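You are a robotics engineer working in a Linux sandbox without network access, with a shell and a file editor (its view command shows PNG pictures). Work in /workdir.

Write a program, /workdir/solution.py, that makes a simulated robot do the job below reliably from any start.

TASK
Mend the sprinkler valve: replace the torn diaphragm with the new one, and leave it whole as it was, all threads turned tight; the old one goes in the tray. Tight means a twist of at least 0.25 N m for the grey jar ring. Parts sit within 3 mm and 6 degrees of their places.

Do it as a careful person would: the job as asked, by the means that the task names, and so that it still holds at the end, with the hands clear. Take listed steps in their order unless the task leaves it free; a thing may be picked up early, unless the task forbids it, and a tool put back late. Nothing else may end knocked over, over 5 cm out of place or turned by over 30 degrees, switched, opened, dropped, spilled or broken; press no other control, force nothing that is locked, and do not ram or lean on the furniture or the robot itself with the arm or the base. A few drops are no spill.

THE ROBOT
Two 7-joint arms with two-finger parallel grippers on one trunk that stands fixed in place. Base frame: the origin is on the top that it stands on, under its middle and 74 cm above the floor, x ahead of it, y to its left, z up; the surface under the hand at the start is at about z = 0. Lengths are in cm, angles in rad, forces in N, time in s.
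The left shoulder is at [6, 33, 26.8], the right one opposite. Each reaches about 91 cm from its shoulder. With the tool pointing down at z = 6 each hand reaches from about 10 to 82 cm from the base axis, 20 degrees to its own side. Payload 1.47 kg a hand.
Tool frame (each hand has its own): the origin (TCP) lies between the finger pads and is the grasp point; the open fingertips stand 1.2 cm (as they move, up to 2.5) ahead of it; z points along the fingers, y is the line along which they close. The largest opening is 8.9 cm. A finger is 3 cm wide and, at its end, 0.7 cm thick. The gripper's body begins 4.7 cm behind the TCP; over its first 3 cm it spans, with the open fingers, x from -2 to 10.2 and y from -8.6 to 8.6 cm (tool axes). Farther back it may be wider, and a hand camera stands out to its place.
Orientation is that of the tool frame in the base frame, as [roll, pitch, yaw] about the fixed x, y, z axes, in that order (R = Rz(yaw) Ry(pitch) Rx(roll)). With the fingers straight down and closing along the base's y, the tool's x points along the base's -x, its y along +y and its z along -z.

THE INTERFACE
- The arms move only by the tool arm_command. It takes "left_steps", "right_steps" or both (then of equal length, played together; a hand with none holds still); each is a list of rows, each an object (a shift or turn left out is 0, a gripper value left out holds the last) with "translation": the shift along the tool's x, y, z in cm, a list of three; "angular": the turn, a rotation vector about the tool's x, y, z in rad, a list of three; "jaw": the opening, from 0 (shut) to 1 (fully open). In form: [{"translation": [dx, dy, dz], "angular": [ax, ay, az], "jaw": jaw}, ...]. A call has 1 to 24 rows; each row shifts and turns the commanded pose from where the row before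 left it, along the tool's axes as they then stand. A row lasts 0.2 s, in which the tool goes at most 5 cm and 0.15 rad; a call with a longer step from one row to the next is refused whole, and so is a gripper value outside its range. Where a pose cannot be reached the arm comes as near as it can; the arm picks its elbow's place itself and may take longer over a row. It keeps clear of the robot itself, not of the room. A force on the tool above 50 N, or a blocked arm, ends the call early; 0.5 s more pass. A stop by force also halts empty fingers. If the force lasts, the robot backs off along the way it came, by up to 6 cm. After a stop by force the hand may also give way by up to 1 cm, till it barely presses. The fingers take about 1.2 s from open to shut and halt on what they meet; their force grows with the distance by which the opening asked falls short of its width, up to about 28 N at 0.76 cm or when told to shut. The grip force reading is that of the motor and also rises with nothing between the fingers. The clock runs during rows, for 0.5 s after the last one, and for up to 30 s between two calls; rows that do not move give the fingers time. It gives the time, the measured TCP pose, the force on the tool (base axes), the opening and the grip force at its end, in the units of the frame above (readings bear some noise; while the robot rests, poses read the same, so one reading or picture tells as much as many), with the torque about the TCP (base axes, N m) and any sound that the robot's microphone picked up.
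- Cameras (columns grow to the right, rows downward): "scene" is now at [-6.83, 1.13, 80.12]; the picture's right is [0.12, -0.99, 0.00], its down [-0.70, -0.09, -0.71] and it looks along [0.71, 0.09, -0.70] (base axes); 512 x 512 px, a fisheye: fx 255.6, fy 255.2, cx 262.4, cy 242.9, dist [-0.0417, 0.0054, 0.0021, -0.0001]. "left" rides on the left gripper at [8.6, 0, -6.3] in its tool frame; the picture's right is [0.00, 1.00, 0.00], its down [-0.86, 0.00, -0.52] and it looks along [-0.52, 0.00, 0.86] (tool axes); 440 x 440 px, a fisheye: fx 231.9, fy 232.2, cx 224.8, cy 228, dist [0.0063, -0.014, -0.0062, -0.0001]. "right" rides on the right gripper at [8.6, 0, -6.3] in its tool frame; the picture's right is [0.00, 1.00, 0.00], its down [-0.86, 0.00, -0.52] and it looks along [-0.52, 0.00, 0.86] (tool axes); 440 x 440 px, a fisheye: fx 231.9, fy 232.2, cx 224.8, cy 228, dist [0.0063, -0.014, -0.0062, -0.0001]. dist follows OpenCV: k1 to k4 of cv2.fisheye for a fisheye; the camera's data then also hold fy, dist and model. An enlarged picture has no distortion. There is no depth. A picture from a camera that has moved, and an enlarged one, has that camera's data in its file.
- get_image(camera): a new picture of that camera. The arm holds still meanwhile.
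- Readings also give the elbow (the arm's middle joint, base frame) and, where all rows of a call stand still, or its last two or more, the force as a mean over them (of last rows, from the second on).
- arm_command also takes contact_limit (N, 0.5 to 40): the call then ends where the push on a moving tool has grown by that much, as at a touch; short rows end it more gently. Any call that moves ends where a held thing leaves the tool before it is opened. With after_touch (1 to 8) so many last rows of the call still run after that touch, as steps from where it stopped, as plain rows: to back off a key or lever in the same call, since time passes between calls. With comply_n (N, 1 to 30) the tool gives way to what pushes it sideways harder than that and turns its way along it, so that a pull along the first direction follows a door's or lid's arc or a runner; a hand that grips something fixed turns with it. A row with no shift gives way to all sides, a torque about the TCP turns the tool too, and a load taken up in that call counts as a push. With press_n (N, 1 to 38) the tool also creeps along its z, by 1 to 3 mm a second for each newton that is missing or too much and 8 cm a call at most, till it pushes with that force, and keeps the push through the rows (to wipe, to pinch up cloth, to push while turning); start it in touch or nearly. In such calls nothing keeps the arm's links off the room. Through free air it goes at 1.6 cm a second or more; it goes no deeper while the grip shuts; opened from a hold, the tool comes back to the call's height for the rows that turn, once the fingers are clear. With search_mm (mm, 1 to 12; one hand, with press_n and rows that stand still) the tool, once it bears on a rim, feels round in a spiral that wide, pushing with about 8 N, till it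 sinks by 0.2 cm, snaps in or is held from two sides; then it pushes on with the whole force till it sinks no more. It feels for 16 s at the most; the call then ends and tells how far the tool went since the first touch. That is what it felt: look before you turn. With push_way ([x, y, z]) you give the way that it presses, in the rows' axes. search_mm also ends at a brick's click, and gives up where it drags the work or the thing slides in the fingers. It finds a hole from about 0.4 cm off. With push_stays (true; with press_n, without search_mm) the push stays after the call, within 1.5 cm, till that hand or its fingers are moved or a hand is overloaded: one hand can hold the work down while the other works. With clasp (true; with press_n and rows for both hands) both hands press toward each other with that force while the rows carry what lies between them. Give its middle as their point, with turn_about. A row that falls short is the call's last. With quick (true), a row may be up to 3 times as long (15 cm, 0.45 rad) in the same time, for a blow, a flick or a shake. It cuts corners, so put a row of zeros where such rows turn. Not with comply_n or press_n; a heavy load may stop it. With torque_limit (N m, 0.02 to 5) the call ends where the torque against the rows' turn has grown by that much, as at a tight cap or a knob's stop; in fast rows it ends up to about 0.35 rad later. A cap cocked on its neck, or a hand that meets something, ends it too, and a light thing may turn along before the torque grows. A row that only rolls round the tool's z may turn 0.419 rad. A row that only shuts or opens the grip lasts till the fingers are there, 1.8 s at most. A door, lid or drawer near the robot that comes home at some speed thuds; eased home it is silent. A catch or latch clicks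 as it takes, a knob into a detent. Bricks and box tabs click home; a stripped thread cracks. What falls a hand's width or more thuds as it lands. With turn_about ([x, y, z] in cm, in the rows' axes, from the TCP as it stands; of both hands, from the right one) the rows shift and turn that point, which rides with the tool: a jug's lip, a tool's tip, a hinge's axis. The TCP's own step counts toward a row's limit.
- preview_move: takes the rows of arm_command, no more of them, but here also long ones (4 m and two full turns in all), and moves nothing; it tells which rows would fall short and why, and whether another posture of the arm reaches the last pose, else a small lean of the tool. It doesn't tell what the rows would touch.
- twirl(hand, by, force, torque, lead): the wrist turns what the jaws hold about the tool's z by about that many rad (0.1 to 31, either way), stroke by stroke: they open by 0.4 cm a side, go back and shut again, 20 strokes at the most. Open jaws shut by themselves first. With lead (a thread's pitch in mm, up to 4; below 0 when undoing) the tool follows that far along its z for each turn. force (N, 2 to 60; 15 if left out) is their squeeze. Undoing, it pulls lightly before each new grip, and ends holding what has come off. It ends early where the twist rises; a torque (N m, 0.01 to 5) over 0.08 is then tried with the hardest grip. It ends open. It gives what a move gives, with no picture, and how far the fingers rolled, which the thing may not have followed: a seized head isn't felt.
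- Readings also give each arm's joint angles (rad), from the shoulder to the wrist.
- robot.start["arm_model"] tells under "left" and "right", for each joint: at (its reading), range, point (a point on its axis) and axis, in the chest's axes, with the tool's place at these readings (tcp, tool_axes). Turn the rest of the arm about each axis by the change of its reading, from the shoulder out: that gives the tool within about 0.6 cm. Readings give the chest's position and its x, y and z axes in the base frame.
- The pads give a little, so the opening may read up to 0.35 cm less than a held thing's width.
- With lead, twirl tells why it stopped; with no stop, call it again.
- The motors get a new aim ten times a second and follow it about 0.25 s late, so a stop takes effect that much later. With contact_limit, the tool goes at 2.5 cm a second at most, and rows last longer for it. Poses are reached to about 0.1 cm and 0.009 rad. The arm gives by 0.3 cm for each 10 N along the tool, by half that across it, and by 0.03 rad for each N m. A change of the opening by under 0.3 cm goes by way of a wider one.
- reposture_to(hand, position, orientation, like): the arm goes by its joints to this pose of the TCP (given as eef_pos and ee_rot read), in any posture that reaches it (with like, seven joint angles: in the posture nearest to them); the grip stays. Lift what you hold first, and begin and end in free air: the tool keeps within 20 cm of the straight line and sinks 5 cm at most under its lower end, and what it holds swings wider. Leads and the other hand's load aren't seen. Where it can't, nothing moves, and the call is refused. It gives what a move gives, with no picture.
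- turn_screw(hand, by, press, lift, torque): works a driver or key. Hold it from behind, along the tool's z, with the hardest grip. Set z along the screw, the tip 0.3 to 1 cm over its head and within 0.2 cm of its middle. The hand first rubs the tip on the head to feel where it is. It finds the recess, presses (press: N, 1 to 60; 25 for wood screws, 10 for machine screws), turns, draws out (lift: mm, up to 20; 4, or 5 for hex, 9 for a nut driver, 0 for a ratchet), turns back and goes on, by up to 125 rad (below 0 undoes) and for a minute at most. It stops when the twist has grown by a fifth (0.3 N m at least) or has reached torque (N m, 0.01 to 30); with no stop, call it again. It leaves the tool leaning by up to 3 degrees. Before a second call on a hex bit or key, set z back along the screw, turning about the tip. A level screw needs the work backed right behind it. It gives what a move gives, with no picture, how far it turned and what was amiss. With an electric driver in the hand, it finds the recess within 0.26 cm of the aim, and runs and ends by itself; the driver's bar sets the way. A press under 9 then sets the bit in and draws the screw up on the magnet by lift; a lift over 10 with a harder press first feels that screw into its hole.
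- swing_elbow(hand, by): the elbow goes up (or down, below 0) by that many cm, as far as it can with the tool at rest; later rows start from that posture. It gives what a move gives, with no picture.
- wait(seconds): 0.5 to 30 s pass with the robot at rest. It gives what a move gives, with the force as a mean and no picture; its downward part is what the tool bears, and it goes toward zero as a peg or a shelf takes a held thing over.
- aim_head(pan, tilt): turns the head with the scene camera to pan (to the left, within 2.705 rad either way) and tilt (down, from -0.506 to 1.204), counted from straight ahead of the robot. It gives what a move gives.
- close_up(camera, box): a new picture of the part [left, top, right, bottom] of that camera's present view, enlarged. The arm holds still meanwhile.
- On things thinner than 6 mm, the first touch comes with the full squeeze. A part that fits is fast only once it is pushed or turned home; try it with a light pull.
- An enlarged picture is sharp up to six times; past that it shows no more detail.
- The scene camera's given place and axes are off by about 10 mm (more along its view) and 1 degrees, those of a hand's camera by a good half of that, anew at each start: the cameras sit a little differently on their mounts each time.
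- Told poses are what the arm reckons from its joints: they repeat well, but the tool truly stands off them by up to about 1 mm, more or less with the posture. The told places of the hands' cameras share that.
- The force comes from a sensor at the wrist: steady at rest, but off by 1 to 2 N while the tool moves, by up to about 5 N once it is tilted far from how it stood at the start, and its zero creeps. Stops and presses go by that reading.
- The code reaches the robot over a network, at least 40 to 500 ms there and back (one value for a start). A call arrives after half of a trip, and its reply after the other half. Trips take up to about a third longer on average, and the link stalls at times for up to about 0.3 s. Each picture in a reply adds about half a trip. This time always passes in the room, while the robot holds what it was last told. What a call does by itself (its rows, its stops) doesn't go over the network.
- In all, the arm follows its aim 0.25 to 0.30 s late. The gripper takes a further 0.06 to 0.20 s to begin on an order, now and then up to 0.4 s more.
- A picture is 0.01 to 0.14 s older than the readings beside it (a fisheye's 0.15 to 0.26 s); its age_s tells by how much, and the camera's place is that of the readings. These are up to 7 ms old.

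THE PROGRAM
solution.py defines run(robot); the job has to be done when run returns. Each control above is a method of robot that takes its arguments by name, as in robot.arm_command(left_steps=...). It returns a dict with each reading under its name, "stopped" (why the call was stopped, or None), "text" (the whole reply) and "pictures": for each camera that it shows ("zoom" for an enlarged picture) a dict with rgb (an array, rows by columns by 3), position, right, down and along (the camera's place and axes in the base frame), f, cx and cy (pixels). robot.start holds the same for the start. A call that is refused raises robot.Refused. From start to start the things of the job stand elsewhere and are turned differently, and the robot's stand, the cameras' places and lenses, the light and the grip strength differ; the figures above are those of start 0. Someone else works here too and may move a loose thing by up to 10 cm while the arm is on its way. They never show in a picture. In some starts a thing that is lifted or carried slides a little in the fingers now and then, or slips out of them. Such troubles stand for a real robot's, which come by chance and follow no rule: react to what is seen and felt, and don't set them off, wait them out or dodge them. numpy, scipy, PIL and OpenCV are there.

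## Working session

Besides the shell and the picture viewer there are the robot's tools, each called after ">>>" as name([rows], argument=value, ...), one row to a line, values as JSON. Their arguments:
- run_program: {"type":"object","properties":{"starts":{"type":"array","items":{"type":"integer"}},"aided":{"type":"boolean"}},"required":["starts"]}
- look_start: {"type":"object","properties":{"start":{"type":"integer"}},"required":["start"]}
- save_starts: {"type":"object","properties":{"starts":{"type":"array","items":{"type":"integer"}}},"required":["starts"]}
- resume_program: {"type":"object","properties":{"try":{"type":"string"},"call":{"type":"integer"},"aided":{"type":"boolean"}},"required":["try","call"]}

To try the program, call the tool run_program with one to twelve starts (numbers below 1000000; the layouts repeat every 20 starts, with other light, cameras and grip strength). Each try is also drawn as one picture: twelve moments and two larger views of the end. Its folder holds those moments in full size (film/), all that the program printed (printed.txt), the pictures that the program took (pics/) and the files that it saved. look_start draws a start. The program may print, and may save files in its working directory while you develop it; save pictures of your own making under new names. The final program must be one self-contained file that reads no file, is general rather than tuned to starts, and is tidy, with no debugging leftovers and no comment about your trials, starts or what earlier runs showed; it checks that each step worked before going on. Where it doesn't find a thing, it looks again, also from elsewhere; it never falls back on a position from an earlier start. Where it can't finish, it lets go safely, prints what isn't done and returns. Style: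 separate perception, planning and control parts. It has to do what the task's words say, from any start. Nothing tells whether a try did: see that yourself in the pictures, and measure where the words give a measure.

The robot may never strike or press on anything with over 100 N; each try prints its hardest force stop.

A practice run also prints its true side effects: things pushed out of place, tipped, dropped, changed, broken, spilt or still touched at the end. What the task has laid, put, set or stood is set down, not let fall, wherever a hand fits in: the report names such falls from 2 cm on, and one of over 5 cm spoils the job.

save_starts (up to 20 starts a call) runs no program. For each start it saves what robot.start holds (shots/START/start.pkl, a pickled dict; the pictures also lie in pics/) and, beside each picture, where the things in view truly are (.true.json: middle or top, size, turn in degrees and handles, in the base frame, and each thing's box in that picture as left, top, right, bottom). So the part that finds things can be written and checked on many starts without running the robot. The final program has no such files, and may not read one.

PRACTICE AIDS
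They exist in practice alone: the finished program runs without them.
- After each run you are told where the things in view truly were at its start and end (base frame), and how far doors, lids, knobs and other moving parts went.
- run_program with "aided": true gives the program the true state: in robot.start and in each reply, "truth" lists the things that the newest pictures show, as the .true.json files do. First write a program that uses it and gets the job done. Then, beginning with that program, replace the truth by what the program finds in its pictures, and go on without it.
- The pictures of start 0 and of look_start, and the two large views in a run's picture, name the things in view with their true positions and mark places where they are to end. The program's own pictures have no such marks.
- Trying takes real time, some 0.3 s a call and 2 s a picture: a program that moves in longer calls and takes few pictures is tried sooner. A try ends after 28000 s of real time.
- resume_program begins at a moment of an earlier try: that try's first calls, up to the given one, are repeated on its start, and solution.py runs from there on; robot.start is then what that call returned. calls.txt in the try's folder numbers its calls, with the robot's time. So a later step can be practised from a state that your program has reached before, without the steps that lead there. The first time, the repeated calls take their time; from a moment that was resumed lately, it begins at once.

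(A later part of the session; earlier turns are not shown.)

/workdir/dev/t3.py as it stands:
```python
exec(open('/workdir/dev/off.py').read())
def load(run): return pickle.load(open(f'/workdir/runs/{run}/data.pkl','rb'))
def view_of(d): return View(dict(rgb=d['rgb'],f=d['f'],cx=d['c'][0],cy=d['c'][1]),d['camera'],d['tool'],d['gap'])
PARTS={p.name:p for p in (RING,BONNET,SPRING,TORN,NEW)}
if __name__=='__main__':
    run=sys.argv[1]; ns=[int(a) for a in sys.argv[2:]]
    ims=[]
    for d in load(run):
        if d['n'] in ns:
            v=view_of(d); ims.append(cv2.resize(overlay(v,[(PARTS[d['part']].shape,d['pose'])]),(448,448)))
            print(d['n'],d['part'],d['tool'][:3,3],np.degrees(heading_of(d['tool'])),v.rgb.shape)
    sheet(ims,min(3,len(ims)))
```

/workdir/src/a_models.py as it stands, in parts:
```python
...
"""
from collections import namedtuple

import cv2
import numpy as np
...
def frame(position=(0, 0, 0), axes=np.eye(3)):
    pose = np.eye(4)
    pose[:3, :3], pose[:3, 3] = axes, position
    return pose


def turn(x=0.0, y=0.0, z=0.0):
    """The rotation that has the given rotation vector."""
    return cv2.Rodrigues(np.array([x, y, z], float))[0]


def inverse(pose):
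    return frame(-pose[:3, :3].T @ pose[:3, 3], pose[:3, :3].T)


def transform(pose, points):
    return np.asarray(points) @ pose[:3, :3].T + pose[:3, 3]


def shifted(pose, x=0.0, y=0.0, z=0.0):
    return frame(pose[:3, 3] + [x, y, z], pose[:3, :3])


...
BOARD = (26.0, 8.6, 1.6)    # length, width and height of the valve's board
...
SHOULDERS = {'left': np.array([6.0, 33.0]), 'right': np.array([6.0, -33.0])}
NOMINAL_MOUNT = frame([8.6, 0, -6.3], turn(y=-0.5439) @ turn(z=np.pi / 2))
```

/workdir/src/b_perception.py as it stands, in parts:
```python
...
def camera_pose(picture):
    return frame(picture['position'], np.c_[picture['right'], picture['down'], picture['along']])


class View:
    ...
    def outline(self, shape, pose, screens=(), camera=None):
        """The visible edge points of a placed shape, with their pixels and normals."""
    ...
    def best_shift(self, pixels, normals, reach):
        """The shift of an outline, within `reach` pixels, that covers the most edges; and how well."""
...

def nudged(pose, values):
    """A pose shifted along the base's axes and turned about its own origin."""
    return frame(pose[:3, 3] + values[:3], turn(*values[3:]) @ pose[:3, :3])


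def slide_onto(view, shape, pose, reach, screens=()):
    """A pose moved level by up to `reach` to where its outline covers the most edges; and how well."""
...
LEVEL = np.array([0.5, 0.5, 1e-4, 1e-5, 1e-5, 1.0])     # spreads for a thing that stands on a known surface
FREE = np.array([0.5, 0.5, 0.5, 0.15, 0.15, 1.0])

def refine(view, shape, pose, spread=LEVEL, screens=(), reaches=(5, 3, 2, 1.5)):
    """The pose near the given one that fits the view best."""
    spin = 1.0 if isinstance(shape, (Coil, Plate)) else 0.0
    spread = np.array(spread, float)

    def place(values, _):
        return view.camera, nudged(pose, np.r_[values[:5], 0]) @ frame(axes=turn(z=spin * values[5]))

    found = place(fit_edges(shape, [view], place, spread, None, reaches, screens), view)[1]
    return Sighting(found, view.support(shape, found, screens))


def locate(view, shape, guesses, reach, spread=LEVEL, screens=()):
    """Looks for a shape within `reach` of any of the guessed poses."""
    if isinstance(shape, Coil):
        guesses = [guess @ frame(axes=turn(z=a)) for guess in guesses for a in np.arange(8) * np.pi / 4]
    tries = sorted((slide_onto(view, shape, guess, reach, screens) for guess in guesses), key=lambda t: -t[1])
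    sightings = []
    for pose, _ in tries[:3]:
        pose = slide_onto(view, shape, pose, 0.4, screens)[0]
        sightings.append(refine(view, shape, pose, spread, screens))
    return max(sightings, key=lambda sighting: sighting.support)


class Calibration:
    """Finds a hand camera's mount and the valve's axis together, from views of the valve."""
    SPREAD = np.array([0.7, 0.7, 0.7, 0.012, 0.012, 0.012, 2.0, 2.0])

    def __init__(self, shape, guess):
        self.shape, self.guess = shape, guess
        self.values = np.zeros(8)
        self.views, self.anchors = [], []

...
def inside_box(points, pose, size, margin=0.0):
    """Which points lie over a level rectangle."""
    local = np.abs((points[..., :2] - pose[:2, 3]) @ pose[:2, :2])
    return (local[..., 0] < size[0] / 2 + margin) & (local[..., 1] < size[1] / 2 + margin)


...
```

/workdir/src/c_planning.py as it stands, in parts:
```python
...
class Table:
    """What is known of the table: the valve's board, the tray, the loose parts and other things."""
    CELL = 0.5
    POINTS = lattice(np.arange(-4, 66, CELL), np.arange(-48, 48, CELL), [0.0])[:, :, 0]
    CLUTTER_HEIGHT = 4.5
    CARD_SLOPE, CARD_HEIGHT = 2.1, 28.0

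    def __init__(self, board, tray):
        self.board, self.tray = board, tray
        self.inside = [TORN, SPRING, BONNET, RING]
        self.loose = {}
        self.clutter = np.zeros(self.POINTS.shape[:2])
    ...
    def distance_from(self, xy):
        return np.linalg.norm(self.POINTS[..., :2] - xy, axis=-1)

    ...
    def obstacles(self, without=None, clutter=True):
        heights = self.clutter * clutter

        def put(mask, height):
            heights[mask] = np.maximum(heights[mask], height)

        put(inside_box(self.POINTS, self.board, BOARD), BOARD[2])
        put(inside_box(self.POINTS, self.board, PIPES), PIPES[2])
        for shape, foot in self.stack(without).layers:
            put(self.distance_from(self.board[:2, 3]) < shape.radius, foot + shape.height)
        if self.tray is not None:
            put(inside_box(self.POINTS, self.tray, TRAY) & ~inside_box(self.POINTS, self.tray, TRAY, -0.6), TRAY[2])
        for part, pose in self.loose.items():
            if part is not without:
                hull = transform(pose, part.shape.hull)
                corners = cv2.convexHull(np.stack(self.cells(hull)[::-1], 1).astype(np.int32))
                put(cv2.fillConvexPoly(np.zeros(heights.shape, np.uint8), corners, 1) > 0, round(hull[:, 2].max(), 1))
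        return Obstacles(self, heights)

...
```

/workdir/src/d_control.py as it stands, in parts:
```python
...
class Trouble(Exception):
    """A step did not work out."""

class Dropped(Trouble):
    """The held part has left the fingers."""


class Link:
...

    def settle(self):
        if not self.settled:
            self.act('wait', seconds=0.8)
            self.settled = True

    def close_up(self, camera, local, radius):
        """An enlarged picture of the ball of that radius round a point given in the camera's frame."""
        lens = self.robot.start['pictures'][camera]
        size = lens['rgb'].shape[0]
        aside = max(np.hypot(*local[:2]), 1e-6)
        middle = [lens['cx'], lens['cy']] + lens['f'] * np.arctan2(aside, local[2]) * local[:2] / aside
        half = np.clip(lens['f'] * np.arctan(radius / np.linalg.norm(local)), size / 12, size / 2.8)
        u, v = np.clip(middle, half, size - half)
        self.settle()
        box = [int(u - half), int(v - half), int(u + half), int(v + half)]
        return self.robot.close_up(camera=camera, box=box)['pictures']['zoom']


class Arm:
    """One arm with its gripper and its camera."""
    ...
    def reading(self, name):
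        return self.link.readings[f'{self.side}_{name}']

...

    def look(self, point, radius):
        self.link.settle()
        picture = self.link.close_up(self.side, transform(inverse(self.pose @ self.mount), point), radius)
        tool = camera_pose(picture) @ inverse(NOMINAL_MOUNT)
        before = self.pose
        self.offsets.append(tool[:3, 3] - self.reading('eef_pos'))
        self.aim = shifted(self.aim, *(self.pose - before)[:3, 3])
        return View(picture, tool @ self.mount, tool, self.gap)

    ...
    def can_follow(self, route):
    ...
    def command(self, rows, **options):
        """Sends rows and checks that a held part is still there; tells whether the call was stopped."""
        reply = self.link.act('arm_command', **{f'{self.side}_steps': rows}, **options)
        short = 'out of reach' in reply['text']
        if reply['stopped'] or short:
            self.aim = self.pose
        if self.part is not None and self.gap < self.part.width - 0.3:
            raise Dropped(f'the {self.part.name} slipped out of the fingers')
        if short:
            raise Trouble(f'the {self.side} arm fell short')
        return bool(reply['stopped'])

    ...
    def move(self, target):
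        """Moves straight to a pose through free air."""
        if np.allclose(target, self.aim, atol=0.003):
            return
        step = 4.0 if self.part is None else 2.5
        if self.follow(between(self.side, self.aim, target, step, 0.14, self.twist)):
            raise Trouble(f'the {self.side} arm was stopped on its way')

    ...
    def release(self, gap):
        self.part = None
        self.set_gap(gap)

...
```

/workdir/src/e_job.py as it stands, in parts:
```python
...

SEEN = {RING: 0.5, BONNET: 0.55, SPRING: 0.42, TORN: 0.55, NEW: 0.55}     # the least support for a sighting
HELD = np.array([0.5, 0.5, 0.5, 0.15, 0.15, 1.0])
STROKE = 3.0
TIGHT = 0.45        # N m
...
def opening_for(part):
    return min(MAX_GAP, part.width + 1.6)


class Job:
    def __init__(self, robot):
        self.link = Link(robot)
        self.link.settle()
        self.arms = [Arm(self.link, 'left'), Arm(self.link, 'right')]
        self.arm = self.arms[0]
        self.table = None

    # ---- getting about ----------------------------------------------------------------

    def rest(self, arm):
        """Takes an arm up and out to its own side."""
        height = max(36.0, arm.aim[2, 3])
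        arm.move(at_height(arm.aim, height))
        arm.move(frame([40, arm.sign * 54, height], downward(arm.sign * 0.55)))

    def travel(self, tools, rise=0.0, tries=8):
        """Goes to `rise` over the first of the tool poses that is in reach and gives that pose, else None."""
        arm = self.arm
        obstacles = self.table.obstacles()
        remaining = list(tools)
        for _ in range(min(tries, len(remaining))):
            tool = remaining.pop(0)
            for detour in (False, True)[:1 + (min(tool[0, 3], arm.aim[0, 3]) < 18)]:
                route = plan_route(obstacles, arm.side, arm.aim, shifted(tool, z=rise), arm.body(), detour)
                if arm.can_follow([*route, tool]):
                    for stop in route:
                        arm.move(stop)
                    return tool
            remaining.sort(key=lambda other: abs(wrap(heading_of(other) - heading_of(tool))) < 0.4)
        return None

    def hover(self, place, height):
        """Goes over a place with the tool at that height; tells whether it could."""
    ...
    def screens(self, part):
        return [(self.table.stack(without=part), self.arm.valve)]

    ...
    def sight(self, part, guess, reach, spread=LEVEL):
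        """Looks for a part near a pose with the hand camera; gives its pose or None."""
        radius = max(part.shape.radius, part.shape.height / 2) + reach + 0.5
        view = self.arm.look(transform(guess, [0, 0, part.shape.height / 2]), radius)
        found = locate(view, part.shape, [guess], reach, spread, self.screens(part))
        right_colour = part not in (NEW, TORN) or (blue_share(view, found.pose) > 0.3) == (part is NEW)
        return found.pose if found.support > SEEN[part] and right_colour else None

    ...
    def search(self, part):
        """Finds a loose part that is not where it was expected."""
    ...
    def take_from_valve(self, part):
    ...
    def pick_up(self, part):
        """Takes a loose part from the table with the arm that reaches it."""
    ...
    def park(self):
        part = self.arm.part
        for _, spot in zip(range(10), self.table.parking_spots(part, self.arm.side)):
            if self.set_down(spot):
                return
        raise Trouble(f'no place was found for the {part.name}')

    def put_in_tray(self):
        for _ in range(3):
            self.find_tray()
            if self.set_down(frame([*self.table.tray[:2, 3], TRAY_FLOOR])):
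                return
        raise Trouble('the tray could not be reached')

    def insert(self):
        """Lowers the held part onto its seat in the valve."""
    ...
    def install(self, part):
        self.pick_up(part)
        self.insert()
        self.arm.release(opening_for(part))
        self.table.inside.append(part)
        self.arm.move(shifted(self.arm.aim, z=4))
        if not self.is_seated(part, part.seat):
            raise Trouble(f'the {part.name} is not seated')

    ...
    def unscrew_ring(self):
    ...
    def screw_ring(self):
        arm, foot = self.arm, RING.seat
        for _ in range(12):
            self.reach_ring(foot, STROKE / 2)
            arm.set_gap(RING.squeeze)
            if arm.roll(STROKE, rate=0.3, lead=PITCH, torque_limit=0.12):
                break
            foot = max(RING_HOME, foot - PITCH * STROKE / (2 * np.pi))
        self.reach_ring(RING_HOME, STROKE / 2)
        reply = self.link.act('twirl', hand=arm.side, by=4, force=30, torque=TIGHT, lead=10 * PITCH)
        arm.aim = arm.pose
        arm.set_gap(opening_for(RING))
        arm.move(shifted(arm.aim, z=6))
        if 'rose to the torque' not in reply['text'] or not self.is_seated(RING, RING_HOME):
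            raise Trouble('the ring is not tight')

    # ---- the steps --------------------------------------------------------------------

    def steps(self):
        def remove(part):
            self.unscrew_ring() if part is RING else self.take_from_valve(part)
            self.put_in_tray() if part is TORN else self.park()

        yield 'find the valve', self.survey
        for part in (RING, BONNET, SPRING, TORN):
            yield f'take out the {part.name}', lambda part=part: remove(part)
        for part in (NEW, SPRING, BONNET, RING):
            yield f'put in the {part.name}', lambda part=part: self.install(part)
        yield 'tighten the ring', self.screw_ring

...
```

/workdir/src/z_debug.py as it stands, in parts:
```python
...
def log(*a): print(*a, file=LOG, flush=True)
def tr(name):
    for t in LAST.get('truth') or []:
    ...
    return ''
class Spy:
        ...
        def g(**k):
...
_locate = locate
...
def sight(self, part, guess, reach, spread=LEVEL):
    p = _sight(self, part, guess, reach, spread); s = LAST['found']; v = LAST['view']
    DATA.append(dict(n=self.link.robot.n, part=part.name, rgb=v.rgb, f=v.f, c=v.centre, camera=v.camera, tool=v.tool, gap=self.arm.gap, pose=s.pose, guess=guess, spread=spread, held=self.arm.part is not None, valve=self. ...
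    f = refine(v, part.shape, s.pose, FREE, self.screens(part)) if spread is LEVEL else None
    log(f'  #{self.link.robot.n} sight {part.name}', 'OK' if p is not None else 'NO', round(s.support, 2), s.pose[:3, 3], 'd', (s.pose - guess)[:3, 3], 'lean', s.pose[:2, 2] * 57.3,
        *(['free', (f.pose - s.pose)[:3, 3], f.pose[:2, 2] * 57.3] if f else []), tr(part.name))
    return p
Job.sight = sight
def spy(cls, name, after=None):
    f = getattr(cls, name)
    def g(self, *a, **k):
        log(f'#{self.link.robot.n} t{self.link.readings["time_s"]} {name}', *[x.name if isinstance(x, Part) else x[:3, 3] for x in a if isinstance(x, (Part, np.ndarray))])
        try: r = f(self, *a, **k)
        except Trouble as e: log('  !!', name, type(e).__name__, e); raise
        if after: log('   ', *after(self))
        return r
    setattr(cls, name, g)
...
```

View /workdir/pics/c.png

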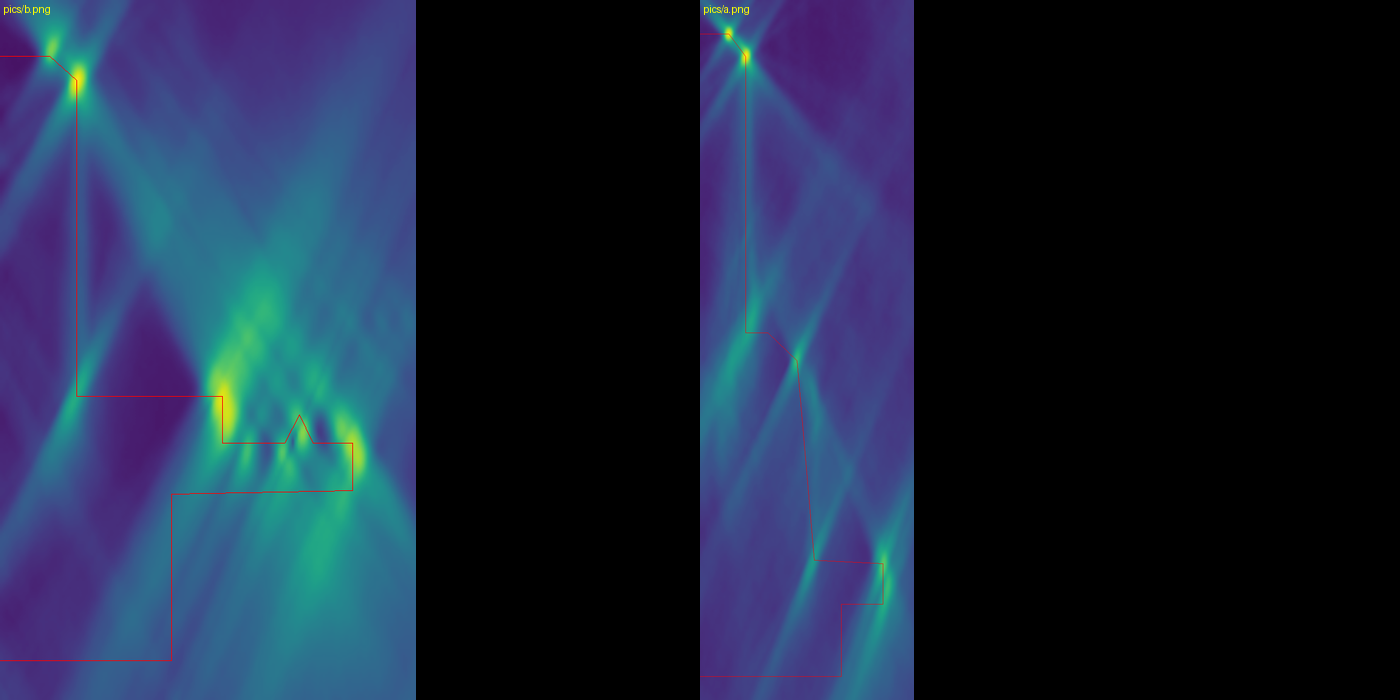

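```bash
cd /workdir && cp -r src dev/src_v1 && python - <<'E'
def sub(path,pairs):
    s=open(path).read()
    for a,b in pairs:
        assert s.count(a)==1,(path,a,s.count(a))
        s=s.replace(a,b)
    open(path,'w').write(s)
sub('src/a_models.py',[("""NOMINAL_MOUNT =""","""MAST = [(-1.0, (9.0, 9.0, 5.0)), (1.7, (11.4, 5.0, 11.0)), (-1.0, (6.0, 5.4, 45.0))]    # boxes: middle x and size
NOMINAL_MOUNT =""")])
sub('src/b_perception.py',[
('''def nudged(pose, values):
    """A pose shifted along the base's axes and turned about its own origin."""
    return frame(pose[:3, 3] + values[:3], turn(*values[3:]) @ pose[:3, :3])


''',''),
('''def refine(view, shape, pose, spread=LEVEL, screens=(), reaches=(5, 3, 2, 1.5)):
    """The pose near the given one that fits the view best."""
    spin = 1.0 if isinstance(shape, (Coil, Plate)) else 0.0
    spread = np.array(spread, float)

    def place(values, _):
        return view.camera, nudged(pose, np.r_[values[:5], 0]) @ frame(axes=turn(z=spin * values[5]))
''','''def refine(view, shape, pose, spread=LEVEL, screens=(), reaches=(5, 3, 2, 1.5), axes=np.eye(3)):
    """The pose near the given one that fits the view best.

    `spread` is how far it may shift along the three `axes`, tip about the first two and spin about its own z.
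    """
    spin = 1.0 if isinstance(shape, (Coil, Plate)) else 0.0
    spread = np.array(spread, float)

    def place(values, _):
        turned = turn(*axes[:, :2] @ values[3:5]) @ pose[:3, :3] @ turn(z=spin * values[5])
        return view.camera, frame(pose[:3, 3] + axes @ values[:3], turned)
'''),
('''class Calibration:''','''def track_held(view, shape, expected, screens):
    """Finds a held shape, which may have slid along the fingers or been pushed askew."""
    axes = view.tool[:3, :3]
    slides = [shifted(expected, *axes[:, 2] * depth) for depth in np.arange(-1.0, 1.5, 0.05)]
    outlines = [view.outline(shape, pose, screens)[1:] for pose in slides]
    slid = slides[np.argmax([view.best_shift(*outline, 2)[1] for outline in outlines])]
    slid = refine(view, shape, slid, [1e-4, 0.1, 0.5, 1e-5, 1e-5, 1], screens, axes=axes)
    middle = frame([0, 0, shape.height / 2])
    tipped = [slid.pose @ middle @ frame(axes=turn(*slid.pose[:3, :3].T @ axes[:, 1] * a)) @ inverse(middle)
              for a in (0, -0.15, 0.15, -0.3, 0.3)]
    askew = locate(view, shape, tipped, 1.0, FREE, screens, spins=1)
    return askew if askew.support > slid.support + 0.05 else slid


class Calibration:'''),
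('''def locate(view, shape, guesses, reach, spread=LEVEL, screens=()):''','''def locate(view, shape, guesses, reach, spread=LEVEL, screens=(), spins=8):'''),
('''for a in np.arange(8) * np.pi / 4]''','''for a in np.arange(spins) * 2 * np.pi / spins]'''),
])
sub('src/c_planning.py',[
('''        put(inside_box(self.POINTS, self.board, BOARD), BOARD[2])
''','''        for x, size in MAST:
            put(inside_box(self.POINTS, frame([x, 0, 0]), size), size[2])
        for shoulder in SHOULDERS.values():
            put(self.distance_from(shoulder) < 9, 32)
        put(inside_box(self.POINTS, self.board, BOARD), BOARD[2])
'''),
('''class Dropped(Trouble):''','''class FellShort(Trouble):
    """The arm could not get to a pose."""


class Dropped(Trouble):''') if False else ("import_nothing","") if False else ("    CELL = 0.5\n","    CELL = 0.5\n"),
])
sub('src/d_control.py',[
('''class Dropped(Trouble):''','''class FellShort(Trouble):
    """The arm could not get to a pose."""


class Dropped(Trouble):'''),
('''        self.link.settle()
        picture = self.link.close_up(self.side, transform(inverse(self.pose @ self.mount), point), radius)
        tool = camera_pose(picture) @ inverse(NOMINAL_MOUNT)
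        before = self.pose
        self.offsets.append(tool[:3, 3] - self.reading('eef_pos'))
        self.aim = shifted(self.aim, *(self.pose - before)[:3, 3])
''','''        self.settle()
        picture = self.link.close_up(self.side, transform(inverse(self.pose @ self.mount), point), radius)
        tool = camera_pose(picture) @ inverse(NOMINAL_MOUNT)
        self.offsets.append(tool[:3, 3] - self.reading('eef_pos'))
        self.aim = self.pose
'''),
('''    def look(self, point, radius):''','''    def settle(self):
        """Lets the arm come to rest, and reckons further moves from where it really is."""
        self.link.settle()
        self.aim = self.pose
        self.check_hold()

    def check_hold(self):
        if self.part is not None and self.gap < self.part.width - 0.3:
            raise Dropped(f'the {self.part.name} slipped out of the fingers')

    def look(self, point, radius):'''),
('''        if self.part is not None and self.gap < self.part.width - 0.3:
            raise Dropped(f'the {self.part.name} slipped out of the fingers')
        if short:
            raise Trouble(f'the {self.side} arm fell short')''','''        self.check_hold()
        if short:
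            raise FellShort(f'the {self.side} arm fell short')'''),
('''            self.link.settle()
            error = (place - self.pose @ self.grip)[:2, 3]
            if np.hypot(*error) < 0.04:''','''            self.settle()
            error = (place - self.pose @ self.grip)[:2, 3]
            if np.hypot(*error) < 0.05:'''),
])
sub('src/e_job.py',[
('''                if arm.can_follow([*route, tool]):
                    for stop in route:
                        arm.move(stop)
                    return tool
''','''                if arm.can_follow([*route, tool]):
                    try:
                        for stop in route:
                            arm.move(stop)
                        return tool
                    except FellShort:
                        break
'''),
('''        arm = self.arm
        self.link.settle()
        pose = self.sight(arm.part, arm.pose @ arm.grip, 1.0, HELD)
        if pose is not None:
            arm.grip = inverse(arm.pose) @ pose
''','''        arm, shape = self.arm, self.arm.part.shape
        arm.settle()
        middle = transform(arm.pose @ arm.grip, [0, 0, shape.height / 2])
        view = arm.look(middle, max(shape.radius, shape.height / 2) + 1.2)
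        found = track_held(view, shape, view.tool @ arm.grip, self.screens(arm.part))
        if found.support > SEEN[arm.part]:
            arm.grip = inverse(view.tool) @ found.pose
'''),
("HELD = np.array([0.5, 0.5, 0.5, 0.15, 0.15, 1.0])\n",""),
("SEEN = {RING: 0.5, BONNET: 0.55, SPRING: 0.42, TORN: 0.55, NEW: 0.55} ","SEEN = {RING: 0.5, BONNET: 0.52, SPRING: 0.52, TORN: 0.48, NEW: 0.48} "),
("        self.table = None\n","        self.table = None\n        self.binned = self.tight = False\n"),
('''        self.pick_up(part)
        self.insert()''','''        self.fetch(part)
        self.insert()'''),
('''            raise Trouble('the ring is not tight')
''','''            raise Trouble('the ring is not tight')
        self.tight = True
'''),
])
s=open('src/e_job.py').read()
i=s.index("    def steps(self):")
s=s[:i]+'''    def fetch(self, part):
        """Sees to it that the hand holds that part, or nothing."""
        if self.arm.part not in (None, part):
            self.park()
        if self.arm.part is not part:
            self.pick_up(part)

    def take_out(self, part):
        self.fetch(None)
        self.unscrew_ring() if part is RING else self.take_from_valve(part)

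    def discard(self):
        self.fetch(TORN)
        self.put_in_tray()
        self.binned = True

    def remaining(self):
        """The names and actions of the steps that are still to be done."""
        inside = [TORN, SPRING, BONNET, RING] if self.table is None else self.table.inside
        steps = [('find the valve', self.survey)] if self.table is None else []
        if TORN in inside:
            steps += [(f'take out the {part.name}', partial(self.take_out, part)) for part in reversed(inside)]
        if not self.binned:
            steps.append(('put the torn diaphragm in the tray', self.discard))
        steps += [(f'put in the {part.name}', partial(self.install, part))
                  for part in (NEW, SPRING, BONNET, RING) if TORN in inside or part not in inside]
        if not self.tight:
            steps.append(('tighten the ring', self.screw_ring))
        return steps

    def recover(self):
        arm, part = self.arm, self.arm.part
        self.table.loose[part] = frame([*(arm.pose @ arm.grip)[:2, 3], 0])
        arm.release(opening_for(part))
        arm.move(shifted(arm.aim, z=6))
        self.search(part)

    def finish(self):
        self.rest(self.arm)


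def run(robot):
    job = Job(robot)
    troubles = 0
    while job.remaining() and troubles < 4:
        name, action = job.remaining()[0]
        try:
            try:
                action()
            except Dropped as drop:
                print(drop)
                job.recover()
        except Trouble as trouble:
            print(f'{name}: {trouble}')
            troubles += 1
    print('not done:', [name for name, _ in job.remaining()])
    job.finish()
'''
open('src/e_job.py','w').write(s)
sub('src/a_models.py',[("from collections import namedtuple\n","from collections import namedtuple\nfrom functools import partial\n")])
sub('src/z_debug.py',[
('''def locate(view, shape, guesses, reach, spread=LEVEL, screens=()):
    s = _locate(view, shape, guesses, reach, spread, screens); LAST''','''def locate(view, shape, guesses, *a, **k):
    s = _locate(view, shape, guesses, *a, **k); LAST'''),
('''    f = refine(v, part.shape, s.pose, FREE, self.screens(part)) if spread is LEVEL else None
''','''    f = None
'''),
('''def spy(cls''','''_track = track_held
def track_held(view, shape, expected, screens):
    s = _track(view, shape, expected, screens); j = LAST['job']; part = j.arm.part; v = view
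    DATA.append(dict(n=j.link.robot.n, part=part.name, rgb=v.rgb, f=v.f, c=v.centre, camera=v.camera, tool=v.tool, gap=j.arm.gap, pose=s.pose, guess=expected, spread=None, held=True, valve=j.arm.valve, inside=[q.name for q in j.table.inside], truth=LAST.get('truth')))
    log(f'  #{j.link.robot.n} held {part.name}', 'askew' if s is LAST['found'] else 'slid', round(s.support, 2), s.pose[:3, 3], 'd', view.tool[:3, :3].T @ (s.pose - expected)[:3, 3], 'lean', s.pose[:2, 2] * 57.3, tr(part.name))
    return s
def spy(cls'''),
('''    def g(self, *a, **k):
        log(''','''    def g(self, *a, **k):
        if cls is Job: LAST['job'] = self
        log('''),
])
E
dev/build.sh
```

```text
1430 solution.py
```

>>> run_program(starts=[2,8,10,11,16,3,6,9,12,13,14,17], aided=true)

```text
start 2: the program ran to its end; ended at 612 s after 344 calls; force stops 0; side effects: none; picture: runs/023_start2/film.png
truly, at the start (base frame, cm): new diaphragm middle [8.5, 6.4, 1.6], turned 159.0 degrees; green valve bonnet middle [27.5, 16.0, 11.1], turned -90.0 degrees; grey jar ring middle [27.5, 16.0, 8.7], turned -90.0 degrees; scrap tray top [17.5, -6.9, 0.4], turned 148.0 degrees; valve leaflet middle [46.4, 21.7, 13.3], turned -80.0 degrees; orange grommet middle [33.0, -20.0, 1.9], turned -90.0 degrees; saddle washer middle [27.5, -20.0, 1.7], turned -90.0 degrees; washer board middle [27.5, -20.0, 0.8], turned -90.0 degrees; tray middle [17.5, -6.9, 1.2], turned 148.0 degrees; saddle bolt middle [33.5, -27.5, 1.5], turned -90.0 degrees; saddle washer middle [22.0, -20.0, 1.7], turned -90.0 degrees
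truly, at the end (base frame, cm): new diaphragm middle [27.5, 16.0, 8.7], turned 77.0 degrees; green valve bonnet middle [27.5, 16.0, 11.1], turned -91.0 degrees; grey jar ring middle [27.5, 16.0, 8.7], turned 102.0 degrees; torn diaphragm middle [17.2, -6.6, 2.0], turned -168.0 degrees; scrap tray top [17.5, -6.9, 0.4], turned 148.0 degrees; saddle leaflet middle [55.9, -49.0, 13.3], turned -90.0 degrees; drilled pipe middle [37.6, -49.0, 2.5], turned -90.0 degrees; pipe rest middle [37.5, -49.0, 1.1], turned -90.0 degrees; saddle bolt middle [33.5, -33.0, 1.5], turned -90.0 degrees; saddle outlet middle [22.5, -68.0, 2.2], turned -90.0 degrees; valve leaflet middle [46.4, 21.7, 13.3], turned -80.0 degrees; saddle bolt middle [33.5, -27.5, 1.5], turned -90.0 degrees
not done: []

start 8: the program ran to its end; ended at 478 s after 330 calls; force stops 0; side effects: none; picture: runs/023_start8/film.png
truly, at the start (base frame, cm): new diaphragm middle [14.8, 2.9, 1.6], turned -62.0 degrees; green valve bonnet middle [22.5, 16.0, 11.1], turned -90.0 degrees; grey jar ring middle [22.5, 16.0, 8.7], turned -90.0 degrees; scrap tray top [12.8, -9.2, 0.4], turned 160.0 degrees; valve leaflet middle [41.6, 25.3, 13.3], turned -76.0 degrees; orange grommet middle [28.0, -20.0, 1.9], turned -90.0 degrees; saddle washer middle [22.5, -20.0, 1.7], turned -90.0 degrees
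truly, at the end (base frame, cm): new diaphragm middle [22.5, 16.0, 8.7], turned -121.0 degrees; green valve bonnet middle [22.5, 15.9, 11.1], turned -90.0 degrees; grey jar ring middle [22.5, 16.0, 8.7], turned -73.0 degrees; torn diaphragm middle [13.1, -9.0, 2.0], turned -153.0 degrees; scrap tray top [12.8, -9.2, 0.4], turned 160.0 degrees; saddle leaflet middle [50.9, -49.0, 13.3], turned -90.0 degrees; drilled pipe middle [32.6, -49.0, 2.5], turned -90.0 degrees; pipe rest middle [32.5, -49.0, 1.1], turned -90.0 degrees; valve leaflet middle [41.6, 25.3, 13.3], turned -76.0 degrees; saddle bolt middle [28.5, -33.0, 1.5], turned -90.0 degrees; saddle outlet middle [17.5, -68.0, 2.2], turned -90.0 degrees
not done: []

start 10: the program ran to its end; ended at 562 s after 351 calls; force stops 0; side effects: none; picture: runs/023_start10/film.png
truly, at the start (base frame, cm): new diaphragm middle [9.2, -12.5, 1.6], turned 19.0 degrees; green valve bonnet middle [27.5, 11.0, 11.1], turned -90.0 degrees; grey jar ring middle [27.5, 11.0, 8.7], turned -90.0 degrees; scrap tray top [33.0, -12.5, 0.4], turned -90.0 degrees; valve leaflet middle [48.6, 17.5, 13.3], turned -80.0 degrees; tray middle [33.0, -12.5, 1.2], turned -90.0 degrees; orange grommet middle [33.0, -25.0, 1.9], turned -90.0 degrees; saddle washer middle [27.5, -25.0, 1.7], turned -90.0 degrees; washer board middle [27.5, -25.0, 0.8], turned -90.0 degrees; saddle washer middle [22.0, -25.0, 1.7], turned -90.0 degrees; saddle bolt middle [33.5, -32.5, 1.5], turned -90.0 degrees
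truly, at the end (base frame, cm): new diaphragm middle [27.5, 11.0, 8.7], turned 31.0 degrees; green valve bonnet middle [27.5, 11.0, 11.1], turned -90.0 degrees; grey jar ring middle [27.5, 11.0, 8.7], turned -83.0 degrees; torn diaphragm middle [32.6, -12.0, 2.0], turned -47.0 degrees; scrap tray top [33.0, -12.5, 0.4], turned -90.0 degrees; saddle leaflet middle [55.9, -54.0, 13.3], turned -90.0 degrees; drilled pipe middle [37.6, -54.0, 2.5], turned -90.0 degrees; pipe rest middle [37.5, -54.0, 1.1], turned -90.0 degrees; saddle bolt middle [33.5, -38.0, 1.5], turned -90.0 degrees; saddle bolt middle [33.5, -32.5, 1.5], turned -90.0 degrees; saddle outlet middle [22.5, -73.0, 2.2], turned -90.0 degrees; lower saddle half middle [22.5, -34.5, 1.0], turned -90.0 degrees
take out the torn diaphragm: the fingers did not get down to the torn diaphragm
not done: []

start 11: the program ran to its end; ended at 505 s after 357 calls; force stops 0; side effects: none; picture: runs/023_start11/film.png
truly, at the start (base frame, cm): new diaphragm middle [10.0, 1.4, 1.6], turned 136.0 degrees; green valve bonnet middle [22.5, 6.0, 11.1], turned -90.0 degrees; grey jar ring middle [22.5, 6.0, 8.7], turned -90.0 degrees; scrap tray top [17.6, -17.8, 0.4], turned 20.0 degrees; valve leaflet middle [49.9, -2.3, 13.3], turned -90.0 degrees; orange grommet middle [28.0, -30.0, 1.9], turned -90.0 degrees; tray middle [17.6, -17.8, 1.2], turned 20.0 degrees; saddle washer middle [22.5, -30.0, 1.7], turned -90.0 degrees; washer board middle [22.5, -30.0, 0.8], turned -90.0 degrees
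truly, at the end (base frame, cm): new diaphragm middle [22.5, 5.9, 8.7], turned 88.0 degrees; green valve bonnet middle [22.5, 6.0, 11.1], turned -91.0 degrees; grey jar ring middle [22.5, 6.0, 8.7], turned 16.0 degrees; torn diaphragm middle [17.4, -18.0, 2.0], turned -109.0 degrees; scrap tray top [17.6, -17.8, 0.4], turned 20.0 degrees; saddle leaflet middle [50.9, -59.0, 13.3], turned -90.0 degrees; drilled pipe middle [32.6, -59.0, 2.5], turned -90.0 degrees; pipe rest middle [32.5, -59.0, 1.1], turned -90.0 degrees; saddle bolt middle [28.5, -43.0, 1.5], turned -90.0 degrees; saddle bolt middle [28.5, -37.5, 1.5], turned -90.0 degrees; orange grommet middle [28.0, -30.0, 1.9], turned -90.0 degrees
not done: []

start 16: the program ran to its end; ended at 501 s after 329 calls; force stops 0; side effects: none; picture: runs/023_start16/film.png
truly, at the start (base frame, cm): new diaphragm middle [6.9, -12.4, 1.6], turned 36.0 degrees; green valve bonnet middle [22.5, 6.0, 11.1], turned -90.0 degrees; grey jar ring middle [22.5, 6.0, 8.7], turned -90.0 degrees; scrap tray top [27.5, -15.4, 0.4], turned -117.0 degrees; tray middle [27.5, -15.4, 1.2], turned -117.0 degrees; orange grommet middle [28.0, -30.0, 1.9], turned -90.0 degrees; valve leaflet middle [50.3, 0.2, 13.3], turned -95.0 degrees; saddle washer middle [22.5, -30.0, 1.7], turned -90.0 degrees; washer board middle [22.5, -30.0, 0.8], turned -90.0 degrees; saddle bolt middle [28.5, -37.5, 1.5], turned -90.0 degrees; saddle washer middle [17.0, -30.0, 1.7], turned -90.0 degrees; saddle bolt middle [28.5, -43.0, 1.5], turned -90.0 degrees; lower saddle half middle [17.5, -39.5, 1.0], turned -90.0 degrees
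truly, at the end (base frame, cm): new diaphragm middle [22.5, 5.9, 8.7], turned 38.0 degrees; green valve bonnet middle [22.5, 6.0, 11.1], turned -91.0 degrees; grey jar ring middle [22.5, 6.0, 8.7], turned -76.0 degrees; torn diaphragm middle [27.6, -15.6, 2.0], turned -69.0 degrees; scrap tray top [27.5, -15.4, 0.4], turned -117.0 degrees; saddle leaflet middle [50.9, -59.0, 13.3], turned -90.0 degrees; drilled pipe middle [32.6, -59.0, 2.5], turned -90.0 degrees; pipe rest middle [32.5, -59.0, 1.1], turned -90.0 degrees; saddle bolt middle [28.5, -43.0, 1.5], turned -90.0 degrees; saddle bolt middle [28.5, -37.5, 1.5], turned -90.0 degrees; orange grommet middle [28.0, -30.0, 1.9], turned -90.0 degrees; lower saddle half middle [17.5, -39.5, 1.0], turned -90.0 degrees
not done: []

start 3: the program ran to its end; ended at 541 s after 329 calls; force stops 0; side effects: none; picture: runs/023_start3/film.png
truly, at the start (base frame, cm): new diaphragm middle [18.6, 4.8, 1.6], turned 42.0 degrees; green valve bonnet middle [27.5, 16.0, 11.1], turned -90.0 degrees; grey jar ring middle [27.5, 16.0, 8.7], turned -90.0 degrees; scrap tray top [33.0, -7.5, 0.4], turned -90.0 degrees; tray middle [33.0, -7.5, 1.2], turned -90.0 degrees; orange grommet middle [33.0, -20.0, 1.9], turned -90.0 degrees; saddle washer middle [27.5, -20.0, 1.7], turned -90.0 degrees; saddle washer middle [22.0, -20.0, 1.7], turned -90.0 degrees; washer board middle [27.5, -20.0, 0.8], turned -90.0 degrees; valve leaflet middle [54.7, 20.3, 13.3], turned -85.0 degrees; saddle bolt middle [33.5, -27.5, 1.5], turned -90.0 degrees
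truly, at the end (base frame, cm): new diaphragm middle [27.5, 16.0, 8.7], turned 40.0 degrees; green valve bonnet middle [27.5, 16.0, 11.1], turned -94.0 degrees; grey jar ring middle [27.5, 16.0, 8.7], turned -80.0 degrees; torn diaphragm middle [32.9, -7.5, 2.0], turned -66.0 degrees; scrap tray top [33.0, -7.5, 0.4], turned -90.0 degrees; saddle leaflet middle [55.9, -49.0, 13.3], turned -90.0 degrees; drilled pipe middle [37.6, -49.0, 2.5], turned -90.0 degrees; pipe rest middle [37.5, -49.0, 1.1], turned -90.0 degrees; saddle bolt middle [33.5, -33.0, 1.5], turned -90.0 degrees; saddle outlet middle [22.5, -68.0, 2.2], turned -90.0 degrees
not done: []

start 6: the program ran to its end; ended at 497 s after 330 calls; force stops 0; side effects: none; picture: runs/023_start6/film.png
truly, at the start (base frame, cm): new diaphragm middle [32.7, -3.4, 1.6], turned -143.0 degrees; green valve bonnet middle [32.5, 16.0, 11.1], turned -90.0 degrees; grey jar ring middle [32.5, 16.0, 8.7], turned -90.0 degrees; scrap tray top [21.8, -9.5, 0.4], turned 99.0 degrees; tray middle [21.8, -9.5, 1.2], turned 99.0 degrees; saddle washer middle [32.5, -20.0, 1.7], turned -90.0 degrees; orange grommet middle [38.0, -20.0, 1.9], turned -90.0 degrees; saddle washer middle [27.0, -20.0, 1.7], turned -90.0 degrees; washer board middle [32.5, -20.0, 0.8], turned -90.0 degrees; valve leaflet middle [59.0, 14.1, 13.3], turned -85.0 degrees; saddle bolt middle [38.5, -27.5, 1.5], turned -90.0 degrees; lower saddle half middle [27.5, -29.5, 1.0], turned -90.0 degrees
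truly, at the end (base frame, cm): new diaphragm middle [32.5, 15.9, 8.7], turned -121.0 degrees; green valve bonnet middle [32.5, 16.0, 11.1], turned -91.0 degrees; grey jar ring middle [32.5, 16.0, 8.7], turned -79.0 degrees; torn diaphragm middle [21.9, -9.5, 2.0], turned -55.0 degrees; scrap tray top [21.8, -9.5, 0.4], turned 99.0 degrees; drilled pipe middle [42.6, -49.0, 2.5], turned -90.0 degrees; saddle leaflet middle [60.9, -49.0, 13.3], turned -90.0 degrees; pipe rest middle [42.5, -49.0, 1.1], turned -90.0 degrees; saddle outlet middle [27.5, -68.0, 2.2], turned -90.0 degrees; saddle bolt middle [38.5, -33.0, 1.5], turned -90.0 degrees; saddle bolt middle [38.5, -27.5, 1.5], turned -90.0 degrees; lower saddle half middle [27.5, -29.5, 1.0], turned -90.0 degrees
take out the torn diaphragm: the fingers did not get down to the torn diaphragm
not done: []

start 9: the program ran to its end; ended at 512 s after 335 calls; force stops 0; side effects: none; picture: runs/023_start9/film.png
truly, at the start (base frame, cm): new diaphragm middle [38.8, -7.5, 1.6], turned -168.0 degrees; green valve bonnet middle [32.5, 6.0, 11.1], turned -90.0 degrees; grey jar ring middle [32.5, 6.0, 8.7], turned -90.0 degrees; scrap tray top [21.3, -16.3, 0.4], turned 78.0 degrees; orange grommet middle [38.0, -30.0, 1.9], turned -90.0 degrees; saddle washer middle [32.5, -30.0, 1.7], turned -90.0 degrees; saddle washer middle [27.0, -30.0, 1.7], turned -90.0 degrees; washer board middle [32.5, -30.0, 0.8], turned -90.0 degrees; tray middle [21.3, -16.3, 1.2], turned 78.0 degrees; saddle bolt middle [38.5, -37.5, 1.5], turned -90.0 degrees; valve leaflet middle [59.1, 0.0, 13.3], turned -94.0 degrees; lower saddle half middle [27.5, -39.5, 1.0], turned -90.0 degrees; saddle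 bolt middle [38.5, -43.0, 1.5], turned -90.0 degrees
truly, at the end (base frame, cm): new diaphragm middle [32.5, 6.0, 8.7], turned -176.0 degrees; green valve bonnet middle [32.5, 6.0, 11.1], turned -91.0 degrees; grey jar ring middle [32.5, 6.0, 8.7], turned -86.0 degrees; torn diaphragm middle [21.0, -16.0, 2.0], turned -60.0 degrees; scrap tray top [21.3, -16.3, 0.4], turned 78.0 degrees; drilled pipe middle [42.6, -59.0, 2.5], turned -90.0 degrees; saddle leaflet middle [60.9, -59.0, 13.3], turned -90.0 degrees; pipe rest middle [42.5, -59.0, 1.1], turned -90.0 degrees; saddle bolt middle [38.5, -43.0, 1.5], turned -90.0 degrees; saddle bolt middle [38.5, -37.5, 1.5], turned -90.0 degrees; lower saddle half middle [27.5, -39.5, 1.0], turned -90.0 degrees; orange grommet middle [38.0, -30.0, 1.9], turned -90.0 degrees; saddle washer middle [32.5, -30.0, 1.7], turned -90.0 degrees; washer board middle [32.5, -30.0, 0.8], turned -90.0 degrees; saddle washer middle [27.0, -30.0, 1.7], turned -90.0 degrees; saddle outlet middle [27.5, -78.0, 2.2], turned -90.0 degrees
not done: []

start 12: the program ran to its end; ended at 561 s after 364 calls; force stops 0; side effects: none; picture: runs/023_start12/film.png
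truly, at the start (base frame, cm): new diaphragm middle [23.7, -4.3, 1.6], turned -105.0 degrees; green valve bonnet middle [32.5, 16.0, 11.1], turned -90.0 degrees; grey jar ring middle [32.5, 16.0, 8.7], turned -90.0 degrees; scrap tray top [36.7, -4.0, 0.4], turned -144.0 degrees; tray middle [36.7, -4.0, 1.2], turned -144.0 degrees; valve leaflet middle [58.7, 2.1, 13.3], turned -91.0 degrees; saddle washer middle [32.5, -20.0, 1.7], turned -90.0 degrees; orange grommet middle [38.0, -20.0, 1.9], turned -90.0 degrees; saddle washer middle [27.0, -20.0, 1.7], turned -90.0 degrees; washer board middle [32.5, -20.0, 0.8], turned -90.0 degrees
truly, at the end (base frame, cm): new diaphragm middle [32.5, 16.0, 8.7], turned -73.0 degrees; green valve bonnet middle [32.5, 16.0, 11.1], turned -32.0 degrees; grey jar ring middle [32.5, 16.0, 8.7], turned 91.0 degrees; torn diaphragm middle [36.7, -4.2, 2.0], turned -107.0 degrees; scrap tray top [36.7, -4.0, 0.4], turned -144.0 degrees; saddle leaflet middle [60.9, -49.0, 13.3], turned -90.0 degrees; drilled pipe middle [42.6, -49.0, 2.5], turned -90.0 degrees; pipe rest middle [42.5, -49.0, 1.1], turned -90.0 degrees; saddle outlet middle [27.5, -68.0, 2.2], turned -90.0 degrees
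the bonnet slipped out of the fingers
not done: []

start 13: the program ran to its end; ended at 536 s after 364 calls; force stops 0; side effects: none; picture: runs/023_start13/film.png
truly, at the start (base frame, cm): new diaphragm middle [24.1, -4.0, 1.6], turned -27.0 degrees; green valve bonnet middle [32.5, 6.0, 11.1], turned -90.0 degrees; grey jar ring middle [32.5, 6.0, 8.7], turned -90.0 degrees; scrap tray top [38.0, -17.5, 0.4], turned -90.0 degrees; tray middle [38.0, -17.5, 1.2], turned -90.0 degrees; valve leaflet middle [59.0, -2.0, 13.3], turned -81.0 degrees; orange grommet middle [38.0, -30.0, 1.9], turned -90.0 degrees; saddle washer middle [32.5, -30.0, 1.7], turned -90.0 degrees; washer board middle [32.5, -30.0, 0.8], turned -90.0 degrees; saddle washer middle [27.0, -30.0, 1.7], turned -90.0 degrees; saddle bolt middle [38.5, -37.5, 1.5], turned -90.0 degrees; lower saddle half middle [27.5, -39.5, 1.0], turned -90.0 degrees; saddle bolt middle [38.5, -43.0, 1.5], turned -90.0 degrees
truly, at the end (base frame, cm): new diaphragm middle [32.5, 6.0, 8.7], turned -36.0 degrees; green valve bonnet middle [32.5, 6.0, 11.1], turned -90.0 degrees; grey jar ring middle [32.5, 6.0, 8.7], turned 94.0 degrees; torn diaphragm middle [37.8, -17.8, 2.0], turned -45.0 degrees; scrap tray top [38.0, -17.5, 0.4], turned -90.0 degrees; drilled pipe middle [42.6, -59.0, 2.5], turned -90.0 degrees; saddle leaflet middle [60.9, -59.0, 13.3], turned -90.0 degrees; pipe rest middle [42.5, -59.0, 1.1], turned -90.0 degrees; saddle bolt middle [38.5, -43.0, 1.5], turned -90.0 degrees; saddle bolt middle [38.5, -37.5, 1.5], turned -90.0 degrees; lower saddle half middle [27.5, -39.5, 1.0], turned -90.0 degrees; orange grommet middle [38.0, -30.0, 1.9], turned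 -90.0 degrees; saddle washer middle [32.5, -30.0, 1.7], turned -90.0 degrees; washer board middle [32.5, -30.0, 0.8], turned -90.0 degrees; saddle washer middle [27.0, -30.0, 1.7], turned -90.0 degrees; saddle outlet middle [27.5, -78.0, 2.2], turned -90.0 degrees
not done: []

start 14: the program ran to its end; ended at 515 s after 347 calls; force stops 0; side effects: none; picture: runs/023_start14/film.png
truly, at the start (base frame, cm): new diaphragm middle [20.6, 5.8, 1.6], turned 32.0 degrees; green valve bonnet middle [27.5, 11.0, 11.1], turned -90.0 degrees; grey jar ring middle [27.5, 11.0, 8.7], turned -90.0 degrees; scrap tray top [33.0, -12.5, 0.4], turned -90.0 degrees; valve leaflet middle [48.8, 18.0, 13.3], turned -95.0 degrees; tray middle [33.0, -12.5, 1.2], turned -90.0 degrees; orange grommet middle [33.0, -25.0, 1.9], turned -90.0 degrees
truly, at the end (base frame, cm): new diaphragm middle [27.5, 11.0, 8.7], turned 162.0 degrees; green valve bonnet middle [27.5, 11.0, 11.1], turned -90.0 degrees; grey jar ring middle [27.5, 11.0, 8.7], turned -93.0 degrees; torn diaphragm middle [32.6, -12.7, 2.0], turned -37.0 degrees; scrap tray top [33.0, -12.5, 0.4], turned -90.0 degrees; saddle leaflet middle [55.9, -54.0, 13.3], turned -90.0 degrees; drilled pipe middle [37.6, -54.0, 2.5], turned -90.0 degrees; pipe rest middle [37.5, -54.0, 1.1], turned -90.0 degrees; saddle bolt middle [33.5, -38.0, 1.5], turned -90.0 degrees; saddle bolt middle [33.5, -32.5, 1.5], turned -90.0 degrees; saddle outlet middle [22.5, -73.0, 2.2], turned -90.0 degrees; lower saddle half middle [22.5, -34.5, 1.0], turned -90.0 degrees
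not done: []

start 17: the program ran to its end; ended at 484 s after 330 calls; force stops 0; side effects: none; picture: runs/023_start17/film.png
truly, at the start (base frame, cm): new diaphragm middle [21.4, -8.7, 1.6], turned -7.0 degrees; green valve bonnet middle [32.5, 6.0, 11.1], turned -90.0 degrees; grey jar ring middle [32.5, 6.0, 8.7], turned -90.0 degrees; scrap tray top [38.0, -17.5, 0.4], turned -90.0 degrees; valve leaflet middle [52.3, 11.6, 13.3], turned -90.0 degrees; tray middle [38.0, -17.5, 1.2], turned -90.0 degrees; orange grommet middle [38.0, -30.0, 1.9], turned -90.0 degrees; saddle washer middle [32.5, -30.0, 1.7], turned -90.0 degrees; saddle washer middle [27.0, -30.0, 1.7], turned -90.0 degrees; washer board middle [32.5, -30.0, 0.8], turned -90.0 degrees; saddle bolt middle [38.5, -37.5, 1.5], turned -90.0 degrees; lower saddle half middle [27.5, -39.5, 1.0], turned -90.0 degrees; saddle bolt middle [38.5, -43.0, 1.5], turned -90.0 degrees
truly, at the end (base frame, cm): new diaphragm middle [32.5, 6.0, 8.7], turned 17.0 degrees; green valve bonnet middle [32.5, 6.0, 11.1], turned -86.0 degrees; grey jar ring middle [32.5, 6.0, 8.7], turned -80.0 degrees; torn diaphragm middle [37.7, -17.3, 2.0], turned -45.0 degrees; scrap tray top [38.0, -17.5, 0.4], turned -90.0 degrees; drilled pipe middle [42.6, -59.0, 2.5], turned -90.0 degrees; saddle leaflet middle [60.9, -59.0, 13.3], turned -90.0 degrees; pipe rest middle [42.5, -59.0, 1.1], turned -90.0 degrees; saddle bolt middle [38.5, -43.0, 1.5], turned -90.0 degrees; saddle bolt middle [38.5, -37.5, 1.5], turned -90.0 degrees; lower saddle half middle [27.5, -39.5, 1.0], turned -90.0 degrees; orange grommet middle [38.0, -30.0, 1.9], turned -90.0 degrees; saddle washer middle [32.5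, -30.0, 1.7], turned -90.0 degrees; washer board middle [32.5, -30.0, 0.8], turned -90.0 degrees; saddle washer middle [27.0, -30.0, 1.7], turned -90.0 degrees
not done: []
```

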